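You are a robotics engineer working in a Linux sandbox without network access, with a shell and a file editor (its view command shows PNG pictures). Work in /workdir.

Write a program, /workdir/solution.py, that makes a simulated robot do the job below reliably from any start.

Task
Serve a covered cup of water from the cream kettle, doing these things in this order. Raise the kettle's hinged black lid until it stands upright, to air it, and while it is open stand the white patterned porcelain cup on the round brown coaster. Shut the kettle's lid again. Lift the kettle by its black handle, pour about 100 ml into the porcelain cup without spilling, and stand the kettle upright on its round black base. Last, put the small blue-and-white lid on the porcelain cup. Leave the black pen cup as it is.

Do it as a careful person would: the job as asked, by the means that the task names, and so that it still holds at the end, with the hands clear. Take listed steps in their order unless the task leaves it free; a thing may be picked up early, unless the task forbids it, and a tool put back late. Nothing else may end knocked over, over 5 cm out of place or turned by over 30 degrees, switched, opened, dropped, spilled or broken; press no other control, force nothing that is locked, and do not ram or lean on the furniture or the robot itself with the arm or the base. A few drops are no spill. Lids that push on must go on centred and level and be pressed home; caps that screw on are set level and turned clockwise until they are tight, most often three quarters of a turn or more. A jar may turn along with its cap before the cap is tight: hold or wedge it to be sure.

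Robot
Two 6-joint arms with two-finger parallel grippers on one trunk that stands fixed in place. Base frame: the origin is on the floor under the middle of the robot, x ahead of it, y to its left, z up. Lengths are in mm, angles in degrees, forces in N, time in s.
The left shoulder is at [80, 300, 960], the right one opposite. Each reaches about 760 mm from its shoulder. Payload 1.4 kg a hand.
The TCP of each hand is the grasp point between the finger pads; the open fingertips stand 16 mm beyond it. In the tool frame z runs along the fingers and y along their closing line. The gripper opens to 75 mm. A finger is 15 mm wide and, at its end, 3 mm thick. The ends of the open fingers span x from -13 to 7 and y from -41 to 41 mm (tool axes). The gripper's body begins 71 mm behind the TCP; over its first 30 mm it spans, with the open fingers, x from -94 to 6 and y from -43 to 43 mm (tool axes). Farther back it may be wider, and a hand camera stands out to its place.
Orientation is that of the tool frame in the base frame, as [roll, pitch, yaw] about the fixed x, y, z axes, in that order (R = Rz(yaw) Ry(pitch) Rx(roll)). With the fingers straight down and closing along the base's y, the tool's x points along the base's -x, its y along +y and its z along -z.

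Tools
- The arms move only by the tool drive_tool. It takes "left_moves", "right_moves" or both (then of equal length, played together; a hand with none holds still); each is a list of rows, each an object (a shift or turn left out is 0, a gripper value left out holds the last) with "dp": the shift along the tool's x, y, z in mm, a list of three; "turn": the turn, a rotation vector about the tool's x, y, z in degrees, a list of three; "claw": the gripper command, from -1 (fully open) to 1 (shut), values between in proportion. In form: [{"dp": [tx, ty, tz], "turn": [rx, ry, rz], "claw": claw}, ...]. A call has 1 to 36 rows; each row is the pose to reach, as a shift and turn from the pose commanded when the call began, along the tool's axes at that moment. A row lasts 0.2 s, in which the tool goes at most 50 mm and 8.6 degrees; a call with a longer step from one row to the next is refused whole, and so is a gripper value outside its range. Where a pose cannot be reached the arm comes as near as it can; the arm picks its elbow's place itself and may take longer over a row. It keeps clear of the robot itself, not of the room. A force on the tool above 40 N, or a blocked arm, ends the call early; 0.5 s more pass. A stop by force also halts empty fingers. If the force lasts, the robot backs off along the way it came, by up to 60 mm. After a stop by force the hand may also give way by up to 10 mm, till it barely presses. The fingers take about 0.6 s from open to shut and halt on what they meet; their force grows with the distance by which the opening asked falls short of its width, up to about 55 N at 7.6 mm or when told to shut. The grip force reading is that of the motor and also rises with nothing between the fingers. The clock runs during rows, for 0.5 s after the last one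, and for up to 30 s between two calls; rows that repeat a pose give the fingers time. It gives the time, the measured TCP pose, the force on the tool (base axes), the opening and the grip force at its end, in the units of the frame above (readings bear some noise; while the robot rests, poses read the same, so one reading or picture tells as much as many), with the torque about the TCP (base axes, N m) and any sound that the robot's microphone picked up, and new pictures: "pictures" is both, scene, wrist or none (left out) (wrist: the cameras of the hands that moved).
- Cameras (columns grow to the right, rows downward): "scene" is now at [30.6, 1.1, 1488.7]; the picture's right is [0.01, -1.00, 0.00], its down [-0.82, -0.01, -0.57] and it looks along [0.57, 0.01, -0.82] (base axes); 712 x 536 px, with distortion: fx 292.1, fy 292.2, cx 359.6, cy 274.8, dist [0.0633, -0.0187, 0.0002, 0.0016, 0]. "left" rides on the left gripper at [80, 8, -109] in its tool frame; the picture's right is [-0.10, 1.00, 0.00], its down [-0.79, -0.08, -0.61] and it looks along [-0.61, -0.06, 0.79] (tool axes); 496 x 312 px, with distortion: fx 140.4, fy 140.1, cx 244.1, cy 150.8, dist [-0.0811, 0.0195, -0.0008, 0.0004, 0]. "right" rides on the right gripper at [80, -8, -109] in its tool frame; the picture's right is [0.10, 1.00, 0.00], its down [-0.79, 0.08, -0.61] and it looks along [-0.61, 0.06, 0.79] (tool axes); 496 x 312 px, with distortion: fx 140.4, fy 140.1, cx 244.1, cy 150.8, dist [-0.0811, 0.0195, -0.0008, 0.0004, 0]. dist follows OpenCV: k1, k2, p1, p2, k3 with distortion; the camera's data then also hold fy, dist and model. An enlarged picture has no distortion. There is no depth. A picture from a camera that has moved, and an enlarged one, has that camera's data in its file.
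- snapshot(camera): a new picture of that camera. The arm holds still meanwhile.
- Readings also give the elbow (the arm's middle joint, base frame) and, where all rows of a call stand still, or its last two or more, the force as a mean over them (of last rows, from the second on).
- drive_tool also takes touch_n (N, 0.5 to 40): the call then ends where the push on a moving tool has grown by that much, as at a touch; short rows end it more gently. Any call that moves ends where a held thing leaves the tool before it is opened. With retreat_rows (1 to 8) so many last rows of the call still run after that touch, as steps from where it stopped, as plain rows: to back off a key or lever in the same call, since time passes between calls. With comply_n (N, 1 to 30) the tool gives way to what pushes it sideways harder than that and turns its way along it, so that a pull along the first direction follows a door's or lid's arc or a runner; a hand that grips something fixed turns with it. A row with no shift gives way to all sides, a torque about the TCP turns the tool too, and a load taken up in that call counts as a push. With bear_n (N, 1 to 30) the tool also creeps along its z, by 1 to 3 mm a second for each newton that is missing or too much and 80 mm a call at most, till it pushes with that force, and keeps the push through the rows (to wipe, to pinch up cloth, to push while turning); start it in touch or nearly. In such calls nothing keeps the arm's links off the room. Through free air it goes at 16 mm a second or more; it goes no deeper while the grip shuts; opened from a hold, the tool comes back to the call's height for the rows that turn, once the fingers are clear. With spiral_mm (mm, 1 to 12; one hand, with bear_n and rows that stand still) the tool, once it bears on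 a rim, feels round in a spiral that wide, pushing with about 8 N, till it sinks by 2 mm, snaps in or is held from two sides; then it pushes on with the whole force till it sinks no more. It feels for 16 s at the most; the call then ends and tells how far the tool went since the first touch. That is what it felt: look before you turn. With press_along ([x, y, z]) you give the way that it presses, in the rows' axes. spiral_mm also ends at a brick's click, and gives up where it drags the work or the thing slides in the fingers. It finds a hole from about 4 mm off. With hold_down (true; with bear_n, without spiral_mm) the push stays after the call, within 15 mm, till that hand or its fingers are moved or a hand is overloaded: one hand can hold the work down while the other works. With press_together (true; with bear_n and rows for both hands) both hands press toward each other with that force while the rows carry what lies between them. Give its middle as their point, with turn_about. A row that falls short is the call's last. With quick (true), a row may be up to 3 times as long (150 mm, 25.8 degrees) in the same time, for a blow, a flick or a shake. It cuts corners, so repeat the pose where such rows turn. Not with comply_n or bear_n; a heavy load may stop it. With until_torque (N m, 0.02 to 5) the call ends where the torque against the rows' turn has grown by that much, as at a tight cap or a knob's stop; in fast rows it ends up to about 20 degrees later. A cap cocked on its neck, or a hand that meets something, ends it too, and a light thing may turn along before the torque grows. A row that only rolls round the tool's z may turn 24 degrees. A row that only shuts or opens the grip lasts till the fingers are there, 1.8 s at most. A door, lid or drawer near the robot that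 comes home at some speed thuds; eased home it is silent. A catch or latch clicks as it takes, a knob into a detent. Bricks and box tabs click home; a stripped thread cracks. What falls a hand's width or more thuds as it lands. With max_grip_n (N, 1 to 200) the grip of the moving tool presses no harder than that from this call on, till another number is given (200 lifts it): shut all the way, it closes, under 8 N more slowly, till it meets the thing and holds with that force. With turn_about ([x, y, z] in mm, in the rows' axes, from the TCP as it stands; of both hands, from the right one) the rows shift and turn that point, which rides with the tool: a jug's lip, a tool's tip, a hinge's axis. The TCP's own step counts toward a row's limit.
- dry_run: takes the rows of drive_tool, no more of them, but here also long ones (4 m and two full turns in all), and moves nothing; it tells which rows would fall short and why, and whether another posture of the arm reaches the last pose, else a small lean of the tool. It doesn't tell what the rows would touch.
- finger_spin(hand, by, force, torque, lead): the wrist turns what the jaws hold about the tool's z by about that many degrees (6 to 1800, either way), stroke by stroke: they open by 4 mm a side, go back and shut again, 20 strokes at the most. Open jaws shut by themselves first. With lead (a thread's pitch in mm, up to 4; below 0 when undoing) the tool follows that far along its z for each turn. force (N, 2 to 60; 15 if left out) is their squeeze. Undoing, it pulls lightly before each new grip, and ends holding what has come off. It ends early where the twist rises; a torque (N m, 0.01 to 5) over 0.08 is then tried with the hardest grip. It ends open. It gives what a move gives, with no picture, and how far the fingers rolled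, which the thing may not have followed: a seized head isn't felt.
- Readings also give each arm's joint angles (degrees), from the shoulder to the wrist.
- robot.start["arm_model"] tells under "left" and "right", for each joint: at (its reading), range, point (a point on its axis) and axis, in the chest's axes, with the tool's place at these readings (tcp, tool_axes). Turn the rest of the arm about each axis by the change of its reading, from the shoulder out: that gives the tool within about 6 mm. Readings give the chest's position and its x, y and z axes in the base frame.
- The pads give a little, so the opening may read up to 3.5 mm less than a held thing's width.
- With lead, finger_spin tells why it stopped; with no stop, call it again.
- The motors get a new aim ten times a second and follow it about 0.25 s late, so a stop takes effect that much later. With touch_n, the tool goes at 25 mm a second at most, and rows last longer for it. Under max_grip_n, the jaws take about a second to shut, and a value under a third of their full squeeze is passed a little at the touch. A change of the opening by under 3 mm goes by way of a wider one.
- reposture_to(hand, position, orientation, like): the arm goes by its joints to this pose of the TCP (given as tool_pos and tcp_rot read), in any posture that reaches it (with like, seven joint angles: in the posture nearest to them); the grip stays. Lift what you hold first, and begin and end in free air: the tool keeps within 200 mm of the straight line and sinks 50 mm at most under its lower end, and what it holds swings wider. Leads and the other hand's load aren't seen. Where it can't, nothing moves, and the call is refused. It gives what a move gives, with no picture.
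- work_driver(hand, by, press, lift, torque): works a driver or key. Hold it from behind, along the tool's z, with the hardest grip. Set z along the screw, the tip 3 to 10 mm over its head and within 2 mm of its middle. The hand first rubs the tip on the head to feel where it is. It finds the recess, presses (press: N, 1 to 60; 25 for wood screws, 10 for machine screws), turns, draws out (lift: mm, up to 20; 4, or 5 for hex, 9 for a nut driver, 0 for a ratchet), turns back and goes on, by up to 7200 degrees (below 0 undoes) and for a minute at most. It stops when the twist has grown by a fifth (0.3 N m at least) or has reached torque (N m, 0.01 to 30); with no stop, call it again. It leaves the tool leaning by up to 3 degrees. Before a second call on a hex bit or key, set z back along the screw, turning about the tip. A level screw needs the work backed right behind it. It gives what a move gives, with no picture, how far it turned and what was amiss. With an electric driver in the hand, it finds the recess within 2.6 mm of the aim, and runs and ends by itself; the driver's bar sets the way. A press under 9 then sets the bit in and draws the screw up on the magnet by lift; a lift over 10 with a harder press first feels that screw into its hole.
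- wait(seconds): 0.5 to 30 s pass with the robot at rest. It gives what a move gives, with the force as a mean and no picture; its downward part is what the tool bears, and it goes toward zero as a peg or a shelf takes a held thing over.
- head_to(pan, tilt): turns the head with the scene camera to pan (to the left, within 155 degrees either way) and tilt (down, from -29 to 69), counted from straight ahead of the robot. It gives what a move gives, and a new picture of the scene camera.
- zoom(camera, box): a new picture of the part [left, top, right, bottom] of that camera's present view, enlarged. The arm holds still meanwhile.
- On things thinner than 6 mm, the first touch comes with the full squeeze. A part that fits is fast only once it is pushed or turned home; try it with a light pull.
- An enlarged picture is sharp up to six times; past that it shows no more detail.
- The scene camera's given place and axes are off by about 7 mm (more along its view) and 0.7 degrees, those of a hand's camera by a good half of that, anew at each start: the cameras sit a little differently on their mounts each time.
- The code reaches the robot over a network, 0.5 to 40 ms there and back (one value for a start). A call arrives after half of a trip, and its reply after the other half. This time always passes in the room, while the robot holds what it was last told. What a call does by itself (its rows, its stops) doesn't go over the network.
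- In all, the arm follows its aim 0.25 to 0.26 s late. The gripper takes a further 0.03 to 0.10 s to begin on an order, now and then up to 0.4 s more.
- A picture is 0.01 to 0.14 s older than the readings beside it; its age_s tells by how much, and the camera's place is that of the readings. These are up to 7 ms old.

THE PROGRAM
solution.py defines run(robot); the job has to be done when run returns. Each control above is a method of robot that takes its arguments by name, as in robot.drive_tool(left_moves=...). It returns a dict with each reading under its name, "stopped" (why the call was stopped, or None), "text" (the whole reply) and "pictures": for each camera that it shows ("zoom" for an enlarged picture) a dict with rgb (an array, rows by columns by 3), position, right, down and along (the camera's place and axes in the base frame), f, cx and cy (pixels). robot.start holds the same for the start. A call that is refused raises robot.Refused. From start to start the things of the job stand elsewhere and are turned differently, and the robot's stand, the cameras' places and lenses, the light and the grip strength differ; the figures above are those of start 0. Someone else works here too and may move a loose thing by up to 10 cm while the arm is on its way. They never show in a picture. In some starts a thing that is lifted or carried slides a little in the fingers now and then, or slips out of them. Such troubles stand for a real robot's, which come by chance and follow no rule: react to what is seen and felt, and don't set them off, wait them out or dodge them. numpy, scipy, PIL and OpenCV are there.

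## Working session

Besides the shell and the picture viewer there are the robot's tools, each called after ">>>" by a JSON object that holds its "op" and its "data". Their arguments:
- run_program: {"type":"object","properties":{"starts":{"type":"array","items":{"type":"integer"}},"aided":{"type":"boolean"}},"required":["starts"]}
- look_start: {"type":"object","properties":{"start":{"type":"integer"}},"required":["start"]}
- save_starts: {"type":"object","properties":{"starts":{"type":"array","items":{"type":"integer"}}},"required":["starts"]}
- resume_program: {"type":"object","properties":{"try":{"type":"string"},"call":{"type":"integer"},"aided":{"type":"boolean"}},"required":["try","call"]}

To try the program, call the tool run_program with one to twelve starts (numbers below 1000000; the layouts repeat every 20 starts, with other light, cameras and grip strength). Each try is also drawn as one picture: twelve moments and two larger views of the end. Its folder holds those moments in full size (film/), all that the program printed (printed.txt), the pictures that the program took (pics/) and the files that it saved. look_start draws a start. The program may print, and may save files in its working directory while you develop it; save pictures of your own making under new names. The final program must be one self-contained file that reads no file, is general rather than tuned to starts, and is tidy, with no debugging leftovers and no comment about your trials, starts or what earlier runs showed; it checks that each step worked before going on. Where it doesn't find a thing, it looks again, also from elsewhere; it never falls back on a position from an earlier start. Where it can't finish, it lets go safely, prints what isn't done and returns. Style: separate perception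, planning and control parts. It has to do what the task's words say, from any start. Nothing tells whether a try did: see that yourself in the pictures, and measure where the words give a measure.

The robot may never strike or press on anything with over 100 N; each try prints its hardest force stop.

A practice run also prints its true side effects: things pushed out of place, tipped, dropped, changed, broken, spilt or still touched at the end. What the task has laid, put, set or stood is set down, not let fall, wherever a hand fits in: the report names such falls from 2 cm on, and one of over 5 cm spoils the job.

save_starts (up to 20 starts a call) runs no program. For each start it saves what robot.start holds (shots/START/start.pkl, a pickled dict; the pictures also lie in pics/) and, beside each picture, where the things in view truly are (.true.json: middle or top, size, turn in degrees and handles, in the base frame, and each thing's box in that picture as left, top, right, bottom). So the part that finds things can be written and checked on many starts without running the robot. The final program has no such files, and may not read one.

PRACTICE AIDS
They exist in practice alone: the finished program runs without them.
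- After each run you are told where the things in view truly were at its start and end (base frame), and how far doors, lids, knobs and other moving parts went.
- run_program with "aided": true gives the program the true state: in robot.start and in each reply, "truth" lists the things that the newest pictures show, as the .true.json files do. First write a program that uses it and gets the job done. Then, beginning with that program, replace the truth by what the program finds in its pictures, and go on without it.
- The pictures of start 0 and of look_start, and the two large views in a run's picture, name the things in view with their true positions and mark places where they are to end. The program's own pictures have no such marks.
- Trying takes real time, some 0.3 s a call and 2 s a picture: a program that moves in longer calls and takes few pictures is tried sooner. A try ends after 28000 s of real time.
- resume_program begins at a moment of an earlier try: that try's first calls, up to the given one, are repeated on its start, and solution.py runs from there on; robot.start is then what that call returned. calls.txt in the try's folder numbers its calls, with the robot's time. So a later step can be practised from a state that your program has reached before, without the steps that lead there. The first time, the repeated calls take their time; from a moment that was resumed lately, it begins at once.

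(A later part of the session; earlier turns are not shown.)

```bash
cd /workdir && ls && wc src/*.py && cat build.sh
```

```text
build.sh
dev
pics
runs
shots
solution.py
src
start0
truth.py
  186   778  6220 src/a_geometry.py
  134   785  5895 src/b_shapes.py
  160   983  7537 src/c1_outlines.py
  200  1223  9946 src/c2_fitting.py
  193  1195 10278 src/c3_eyes.py
  304  2003 15377 src/d_planning.py
  188   874  7934 src/e_control.py
  373  1569 16361 src/f_job.py
 1738  9410 79548 total
#!/bin/bash
cd /workdir; cat src/*.py > solution.py
for h in "$@"; do cat dev/hook_$h.py >> solution.py; done
```

```bash
cd /workdir && cat src/e_control.py src/f_job.py
```

```text
# ======================================================================================
# Control
# ======================================================================================

class Link:
    """The robot's calls, with the latest readings kept."""

    def __init__(self, robot):
        self.robot, self.reading = robot, robot.start

    def call(self, name, **arguments):
        try:
            reply = getattr(self.robot, name)(**arguments)
        except self.robot.Refused as refusal:
            raise Trouble(f"{name} was refused: {refusal}") from None
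        if "left_tool_pos" in reply:
            self.reading = reply
        return reply

    def hand(self, side):
        angles = self.reading[side + "_tcp_rot"]
        return Pose(np.array(self.reading[side + "_tool_pos"], float),
                    Rotation.from_euler("xyz", angles, degrees=True).as_matrix())

    def width(self, side):
        return self.reading[side + "_width"]


class Arm:
    """One arm. Its joints are springs with friction, so each command leads its goal by both."""

    STIFFNESS = np.radians([80, 80, 80, 10, 10, 10])  # N m per degree
    FRICTION = np.array([0.18, 0.6, 0.38, 0.38, 0.2, 0.28])  # degrees of lead that keep a joint sliding
    BINDING = np.array([0, 0.14, 0.09, 0.05, 0.05, 0.05])  # more of that for each degree of sag
    SHOULDER_LEAD = 9.3  # degrees; with more lag than this the arm counts as blocked

    def __init__(self, link, side):
        self.link, self.side, self.chain = link, side, CHAINS[side]
        self.goal = self.sent = self.pose
        self.sense, self.trim = np.zeros(6), np.zeros(6)
        self.weight, self.centre = 0.0, np.zeros(3)

    @property
    def pose(self):
        return self.link.hand(self.side)

    @property
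    def joints(self):
        return self.chain.joints(self.pose)

    @property
    def width(self):
        return self.link.width(self.side)

    @property
    def laden(self):
        return self.weight > 5

    def sag(self, q):
        return self.chain.torques(q, self.weight, self.centre) / self.STIFFNESS

    def friction(self, q):
        return self.FRICTION + self.BINDING * abs(self.sag(q))

    def lead(self, q):
        return self.sag(q) + self.sense * self.friction(q)

    def aim(self, goal):
        """The command that takes the hand on to this goal."""
        q, room = self.chain.solve(goal)
        if room < -1:
            raise Trouble(f"the {self.side} arm does not reach")
        self.sense = np.clip(self.sense + 4 * (q - self.chain.joints(self.goal)) / self.FRICTION, -1, 1)
        self.goal = goal
        return self.command(q + self.lead(q) + self.trim)

    def command(self, q):
        if self.laden:
            q = q + max(0, self.joints[1] - q[1] - self.SHOULDER_LEAD) * np.array([0, 1, 0, -1, 0, 0])
        low = np.maximum(self.chain.LOW + 0.3, [-999, -999, self.chain.BEND + 4, -999, -999, -999])
        return self.chain.pose(np.clip(q, low, self.chain.HIGH - 0.3))

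    def jump(self, command):
        """Go by the joints. Unlike rows, this allows for the sag under a heavy load."""
        reply = self.link.call("reposture_to", hand=self.side, position=command.p.tolist(),
                               orientation=Rotation.from_matrix(command.R).as_euler("xyz", degrees=True).tolist())
        self.sent = command
        self.check(reply)

    def rows(self, commands, claw=None, **options):
        commands = subdivide([self.sent] + commands, 45, 8)
        for first in range(0, len(commands), 36):
            part = [self.sent.inverse() @ command for command in commands[first:first + 36]]
            moves = [{"dp": row.p.tolist(), "turn": turn_of(row.R).tolist()} for row in part]
            if claw is not None:
                moves = [dict(move, claw=claw) for move in moves]
            reply = self.link.call("drive_tool", **{self.side + "_moves": moves}, **options)
            self.sent = (self.sent @ part[-1]).squared()
            self.check(reply)

    def check(self, reply):
        if reply["stopped"] or "out of reach" in reply["text"]:
            self.goal = self.sent = self.pose
            self.sense, self.trim = np.zeros(6), np.zeros(6)
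            raise Trouble(reply["stopped"] or f"the {self.side} arm fell short")

    def send(self, commands):
        if self.laden:
            for command in commands:
                self.jump(command)
        else:
            self.rows(commands)

    def follow(self, way):
        """Along these poses, easing out at the end."""
        before = ([self.goal] + way)[-2]
        way = way[:-1] + [before.towards(way[-1], part) for part in (0.55, 0.85, 1)]
        self.send([self.aim(pose) for pose in way])

    def move(self, *stops, step=20, turn=5):
        self.follow(subdivide([self.goal, *stops], step, turn))

    def step(self, goal, learn=True):
        """One short step under load, in parts where the shoulder can't keep up.

        From the joints that slid it learns what the load model misses."""
        part = 0
        while part < 1:
            before = self.joints
            spare = max(0.4, self.SHOULDER_LEAD - before[1] + self.chain.joints(self.sent)[1])
            part = spare / max(spare, self.chain.joints(self.goal)[1] - self.chain.joints(goal)[1])
            self.jump(self.aim(self.goal.towards(goal, part)))
            sliding = (self.joints - before) * self.sense > 0.12
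            missed = self.chain.joints(self.sent) - self.joints - self.lead(self.joints) - self.trim
            self.trim = self.trim + 0.3 * learn * sliding * missed

    def settle(self):
        """Nudge the joints till the hand reads what it should, as nearly as their sticking and slipping allows."""
        goal, last = self.chain.joints(self.goal), np.inf
        for allowed in np.linspace(1.8, 3.0, 5) + self.laden:
            distance, angle = self.pose.gap(self.goal)
            if distance < allowed and angle < allowed / 2.5:
                break
            q, sent = self.joints, self.chain.joints(self.sent)
            push = np.sign(goal - q) * (abs(goal - q) > 0.12)
            sense, stuck = np.where(push != 0, push, self.sense), abs(q - last) < 0.08
            nudge = abs(push) * (goal - q) + (0.8 * (sense - self.sense) + 0.3 * stuck * push) * self.friction(goal)
            self.sense, last = sense, q
            self.send([self.command(sent + part * nudge) for part in ((1,) if self.laden else (0.5, 1, 1))])
        if self.weight:
            self.trim = self.chain.joints(self.sent) - self.joints - self.lead(self.joints)

    def reach(self, *stops, **options):
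        self.move(*stops, **options)
        self.settle()

    def bear(self, weight, centre=None, sink=0.0):
        """Take up a load, or hand it back to its support, without moving it."""
        self.centre = self.centre if centre is None else centre
        start, trim, goal = self.weight, self.trim, self.goal
        count = int(abs(weight - start) / 3) + 1
        for part in np.arange(1, count + 1) / count:
            self.weight, self.trim = start + part * (weight - start), (1 - part) * trim
            self.jump(self.aim(goal.shifted(-part * sink * UP)))

    def relax(self):
        """Rest where the hand is now."""
        self.goal, self.weight = self.pose, 0.0
        self.sense, self.trim = np.zeros(6), np.zeros(6)
        self.jump(self.goal)

    def rest(self):
        """Give the fingers time to come to rest."""
        for _ in range(4):
            width = self.width
            self.link.call("wait", seconds=0.5)
            if abs(self.width - width) < 0.5:
                break

    def open(self, width):
        self.rows([self.sent] * 2, claw=1 - 2 * width / 75)

    def shut(self, force):
        """With no lead left in the joints, lest the hand creep on."""
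        self.sense = np.zeros(6)
        self.rows([self.pose] * 2, claw=1.0, max_grip_n=force)


# ======================================================================================
# The job
# ======================================================================================

class Handling(NamedTuple):
    opening: float
    force: float
    widths: tuple  # the least and the most that the gripper reads with a sound hold
    weight: float
    centre: tuple  # of the weight, in the thing's frame


HANDLING = {
    "kettle lid": Handling(48, 12, (10, 30), 0.0, (0, 0, 0)),
    "cup": Handling(40, 25, (2.5, 14), 2.2, (0, 0, 40)),
    "kettle": Handling(46, 200, (15, 44), 11.5, (-16, 0, 70)),
    "cup lid": Handling(44, 20, (8, 22), 0.8, (0, 0, 10)),
}
PORTION, ENOUGH = 100.0, 88.0  # ml


class Hold:
    """A thing in a hand. It ties the hand's readings to where the head sees the thing."""

    def __init__(self, arm, name, grip):
        self.arm, self.name, self.grip, self.width = arm, name, grip, arm.width
        self.shift, self.twist = np.zeros(3), np.eye(3)

    def corrected(self, hand):
        return Pose(hand.p + self.shift, self.twist @ hand.R)

    def thing_at(self, hand):
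        return self.corrected(hand) @ self.grip.inverse()

    def hand_for(self, thing):
        hand = thing @ self.grip
        return Pose(hand.p - self.shift, self.twist.T @ hand.R)

    @property
    def pose(self):
        return self.thing_at(self.arm.pose)

    def seen_at(self, thing):
        hand, read = thing @ self.grip, self.arm.pose
        self.shift, self.twist = hand.p - read.p, hand.R @ read.R.T

    def slid_to(self, thing):
        """Like seen_at, but a change of the thing's slant, or a jump, is put down to the grip."""
        grip = (thing.inverse() @ self.corrected(self.arm.pose)).squared()
        self.grip = grip if norm(grip.p - self.grip.p) > 16 else Pose(self.grip.p, grip.R)
        self.seen_at(thing)

    def leaning(self, thing):
        """This upright pose, tipped over the front of its foot by what the wrist can't make up for."""
        poses = [thing.turned(rot(thing.R[:, 1], lean), thing.at(KETTLE_RADIUS * X)) for lean in range(0, 61, 3)]
        return next((pose for pose in poses if abs(self.arm.chain.joints(self.hand_for(pose))[5]) < 108), thing)

    def is_jolted(self):
        return abs(self.arm.width - self.width) > 0.8

    def is_sound(self):
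        least, most = HANDLING[self.name].widths
        return least < self.arm.width < most

    def check(self):
        if self.is_jolted():
            self.arm.rest()
        self.width = self.arm.width
        if not self.is_sound():
            raise Trouble(f"the {self.name} is not in the fingers, which are {self.width:.0f} mm apart")


class Step(NamedTuple):
    what: str
    needs: tuple
    act: Callable
    done: Callable


class Job:
    TRIES = 6

    def __init__(self, robot):
        self.link = Link(robot)
        self.arms = {side: Arm(self.link, side) for side in SIDES}
        self.eyes = Eyes(self.link)
        self.scene = self.grasp = self.hold = self.origin = None
        self.aired, self.served, self.missed = False, 0.0, []
        self.steps = [
            Step("raise the kettle's lid", ("kettle",), lambda: self.swing_lid(LID_OPEN + 3),
                 lambda: self.aired or self.scene.lid_angle > 74),
            Step("stand the cup on the coaster", ("cup", "coaster"), lambda: self.transfer(cup_grasps),
                 lambda: self.scene.seated("cup")),
            Step("shut the kettle's lid", ("kettle",), lambda: self.swing_lid(-1),
                 lambda: self.aired and self.scene.lid_angle < 4),
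            Step("pour the water", ("kettle", "cup"), self.serve, lambda: self.served > ENOUGH),
            Step("stand the kettle on its base", ("kettle", "base"), self.serve, lambda: self.scene.seated("kettle")),
            Step("put the lid on the cup", ("cup lid", "cup"), lambda: self.transfer(cup_lid_grasps),
                 lambda: self.scene.seated("cup lid"))]

    def do(self):
        """Work on the first step that the cameras don't show to be done, till there is none."""
        tries, left = Counter(), self.steps
        try:
            self.get_ready()
            while left := self.steps_left():
                tries[left[0].what] += 1
                if tries[left[0].what] > self.TRIES:
                    raise Trouble(f"{self.TRIES} tries to {left[0].what} failed")
                self.attempt(left[0])
        except Trouble as trouble:
            print(f"Stopped, because {trouble}. Not done: {'; '.join(step.what for step in left)}.")
        else:
            print(f"Done: the covered cup holds about {self.served:.0f} ml.")

    def steps_left(self):
        self.aired = self.aired or (self.scene.lid_angle > 74 and self.scene.seated("cup"))
        return [step for step in self.steps if not step.done()]

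    def attempt(self, step):
        try:
            for name in step.needs:
                self.look_for(name)
            step.act()
        except Trouble as trouble:
            print(f"While trying to {step.what}: {trouble}.")
        self.put_back()
        self.withdraw()
        self.scene = self.eyes.survey(self.scene)

    def get_ready(self):
        for side, arm in self.arms.items():
            arm.move(arm.goal.shifted(100 * UP), step=30)
            seen = self.eyes.calibrate(side)
            arm.move(PARKED[side], step=30)
            if not seen:
                self.eyes.calibrate(side)
        self.scene = self.eyes.first_survey()

    def look_for(self, name):
        """Make sure that a thing's place is known: what the head misses, a hand seeks from the side."""
        for side in SIDES:
            if name not in self.scene.things:
                self.travel(side, LOOKOUTS[side])
                self.scene = self.eyes.search_aside(side, name, self.scene)
                self.travel(side, PARKED[side])
        if name not in self.scene.things:
            raise Trouble(f"the {name} is not to be seen")

    def has_moved(self, name):
        """Look at a thing again, and tell whether it has left its place."""
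        found = self.eyes.find(name, self.scene_now()).things.get(name)
        if found is None:
            raise Trouble(f"the {name} is not to be seen")
        moved = apart(found.p, self.scene.things[name].p) > 12
        if moved:
            self.scene = self.scene.having(name, found)
        return moved

    def scene_now(self):
        return self.scene.having(self.hold.name, self.hold.pose) if self.hold else self.scene

    # ---- taking, carrying and letting go

    def travel(self, side, goal):
        """Move an empty hand."""
        self.arms[side].follow(free_way(Room(self.scene_now(), side), self.arms[side].goal, goal))

    def park(self, side):
        if self.arms[side].goal.gap(PARKED[side])[0] > 30:
            self.travel(side, PARKED[side])

    def take(self, options):
        """Close in on a thing under the hand's camera and grip it, by a grasp unlike those that missed."""
        grasp = best([(margin, cost + 15 * sum(map(grasp.is_like, self.missed)), grasp)
                      for margin, cost, grasp in options], "take hold")
        arm, name, handling = self.arms[grasp.side], grasp.target, HANDLING[grasp.target]
        whole = "kettle" if name == "kettle lid" else name
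        arm.open(handling.opening)
        self.travel(grasp.side, grasp.before(self.scene.frame(name)))
        if self.has_moved(whole):
            raise Trouble(f"the {whole} has been moved")
        self.grasp, self.origin, seen = grasp, self.scene.frame(name), self.scene
        self.missed.append(grasp)
        for part, leeway in ((0.6, 36), (0.25, 12), (0.0, 9)):
            pose = self.eyes.close_up(grasp.side, whole, seen.things[whole], leeway, seen.lid_angle)
            seen = seen.having(whole, pose)
            arm.reach(within_reach(grasp, self.origin, seen.frame(name)) @ Pose(part * grasp.approach))
        arm.shut(handling.force)
        hold = Hold(arm, name, seen.frame(name).inverse() @ arm.goal)
        hold.check()
        self.missed.pop()
        hold.seen_at(self.origin)
        return hold

    def pick_up(self, options):
        hold = self.hold = self.take(options)
        handling, room = HANDLING[hold.name], Room(self.scene, hold.arm.side, held=hold.name)
        hold.arm.bear(handling.weight, hold.grip.inverse().at(handling.centre))
        self.convey([lift_goal(room, hold.name, self.origin, hold.hand_for)], step=12)
        self.observe()

    def observe(self):
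        """See how the held thing lies in the fingers, and where that puts it."""
        hold = self.hold
        pried = hold.arm.width > hold.width + 2
        hold.check()
        if hold.name == "kettle":
            guesses = [hold.pose @ hold.grip @ grip.inverse() for grip in slipped_grips(hold.name, hold.grip)]
            hold.slid_to(self.eyes.follow(hold.name, guesses, self.scene) or hold.pose)
            if pried:
                raise Trouble("the kettle has slipped in the fingers")
        else:
            hold.grip = self.eyes.grip(hold.arm.side, hold.name, hold.grip) or hold.grip
            hold.seen_at(self.eyes.follow(hold.name, [hold.pose], self.scene) or hold.pose)

    def align(self):
        """Observe, and place a small thing by the support that its own hand's camera sees below it."""
        self.observe()
        hold, support = self.hold, self.scene.under(self.hold.pose.p, self.hold.name)
        if support and hold.name != "kettle":
            held, below = hold.arm.pose @ hold.grip.inverse(), self.scene.things[support]
            guess = held @ hold.pose.inverse() @ below
            with suppress(Trouble):
                seen = self.eyes.close_up(hold.arm.side, support, guess, 21, others={hold.name: held})
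                hold.seen_at(below @ seen.inverse() @ held)

    def convey(self, stops, step=24, turn=5):
        """Take the held thing through these poses; a heavy one step by step, with an eye on it."""
        hold, arm, count = self.hold, self.hold.arm, 0
        if arm.laden:
            while stops:
                way, count = subdivide([hold.thing_at(arm.goal), stops[0]], step, turn), count + 1
                arm.step(hold.hand_for(way[0]))
                stops = stops[len(way) == 1:]
                if hold.is_jolted() or count % 4 == 0:
                    self.observe()
        else:
            arm.follow([hold.hand_for(pose) for pose in subdivide([hold.thing_at(arm.goal), *stops], step, turn)])
            hold.check()

    def carry(self, end):
        hold = self.hold
        room = Room(self.scene, hold.arm.side, held=hold.name)
        self.convey(carry_way(room, hold.name, hold.pose, end, hold.hand_for)[1:])

    def set_down(self, goal):
        """From a little above the goal. What has to come down leaning is rocked on to its foot in a loose grip."""
        hold, arm = self.hold, self.hold.arm
        for height in (14, 8):
            self.align()
            landing = hold.leaning(goal)
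            self.convey([landing.shifted(height * UP)], step=8)
            arm.settle()
        for pose in subdivide([landing.shifted(8 * UP), landing.shifted(-4 * UP)], 5, 4):
            arm.step(hold.hand_for(pose), learn=False)
        arm.bear(0.0, sink=10 * arm.laden)
        self.scene, self.hold = self.scene.having(hold.name, goal), None
        if landing.gap(goal)[1] > 1:
            arm.shut(6)
            arm.move(arm.goal.shifted(hold.hand_for(goal).p - hold.hand_for(landing).p), step=6)

    def put_on_support(self, turn_for):
        """Carry the held thing over its support, which may be moved meanwhile, and set it down there."""
        name = self.hold.name
        support = SUPPORTS[name][0]
        self.has_moved(support)
        for _ in range(4):
            turn = turn_for(self.scene.seat(name))
            self.carry(Pose(self.scene.seat(name) + 28 * UP, turn))
            self.observe()
            if not self.has_moved(support):
                return self.set_down(Pose(self.scene.seat(name), turn))
        raise Trouble(f"the {support} does not stay in place")

    def put_back(self):
        """Return whatever is still held to where it was taken from, or else stand it down where it is."""
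        for home in (True, True, True, False, False):
            if self.hold and self.hold.is_sound():
                try:
                    with suppress(Trouble):
                        self.park(other_side(self.hold.arm.side))
                    self.observe()
                    here = self.hold.pose.upright()
                    goal = self.origin if home else Pose(np.append(here.p[:2], DESK), here.R)
                    self.convey([self.hold.leaning(here)])
                    self.carry(self.hold.leaning(goal).shifted(28 * UP))
                    self.set_down(goal)
                except Trouble as trouble:
                    print(f"While putting the {self.hold.name} back: {trouble}.")
        self.hold = None

    def withdraw(self):
        """Open, back away and park."""
        if self.grasp:
            arm, grasp, self.grasp = self.arms[self.grasp.side], self.grasp, None
            with suppress(Trouble):
                arm.relax()
            arm.open(HANDLING[grasp.target].opening)
            with suppress(Trouble):
                arm.move(arm.goal @ Pose(grasp.approach), step=15)
        for side in 2 * SIDES:
            with suppress(Trouble):
                self.park(side)

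    # ---- the steps

    def swing_lid(self, angle):
        hold = self.take(knob_grasps(self.scene))
        kettle = self.scene.things["kettle"]
        angles = np.linspace(self.scene.lid_angle, angle, 22)[1:]
        hold.arm.follow([hold.hand_for(lid_pose(kettle, now)) for now in angles])
        hold.arm.settle()
        self.scene = self.scene._replace(lid_angle=angle)

    def transfer(self, grasps_in):
        """Move a small thing on to its support."""
        self.pick_up(grasps_in(self.scene))
        self.put_on_support(lambda seat: self.grasp.turn)

    def serve(self):
        """Lift the kettle, pour what the cup lacks, and stand the kettle on its base."""
        self.pick_up(handle_grasps(self.scene, self.served <= ENOUGH))
        side, hand_for = self.hold.arm.side, self.hold.hand_for
        if self.served <= ENOUGH:
            self.pour(*plan_pour(self.scene, side, hand_for))
        self.put_on_support(lambda seat: best(stand_options(self.scene, side, hand_for, seat), "reach the base").R)

    def pour(self, bearing, lookout):
        cup, free = self.scene.things["cup"], other_side(self.hold.arm.side)
        self.carry(pouring(cup, bearing, 0))
        if lookout is not None:
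            self.travel(free, lookout)
        self.observe()
        if self.has_moved("cup"):
            raise Trouble("the cup has been moved")
        camera, seen = ("scene", cup) if lookout is None else (free, self.eyes.close_up(free, "cup", cup, 60))

        def gauge():
            return self.eyes.water(camera, seen, self.scene_now().things)

        self.served = gauge()
        try:
            self.convey([pouring(cup, bearing, tilt) for tilt in (30, 60, 68)])
            self.observe()
            self.convey([pouring(cup, bearing, 72)])
            self.hold.arm.settle()
            self.meter(gauge, lambda tilt: pouring(cup, bearing, tilt), 72)
        finally:
            tilt = angle_between(self.hold.pose.R[:, 2], UP)
            self.convey([pouring(cup, bearing, back) for back in (60, 30) if back <= tilt])
        self.convey([pouring(cup, bearing, 0)])
        self.park(free)

    def meter(self, gauge, pose_at, tilt):
        """Tip the kettle ever more slowly as the cup fills, allowing for the water that is on its way."""
        while tilt < 90:
            before, self.served = self.served, gauge()
            lack = PORTION - self.served - 0.6 * np.clip(self.served - before, 0, 20)
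            if lack > 8:
                tilt += np.clip(lack / 40, 0.2, 1)
            else:
                self.convey([pose_at(tilt - 8), pose_at(68)])
                self.served = gauge()
                if self.served > ENOUGH:
                    return
                tilt -= 2
            self.convey([pose_at(tilt)])
        raise Trouble("no more water is seen to reach the cup")


def run(robot):
    Job(robot).do()
```

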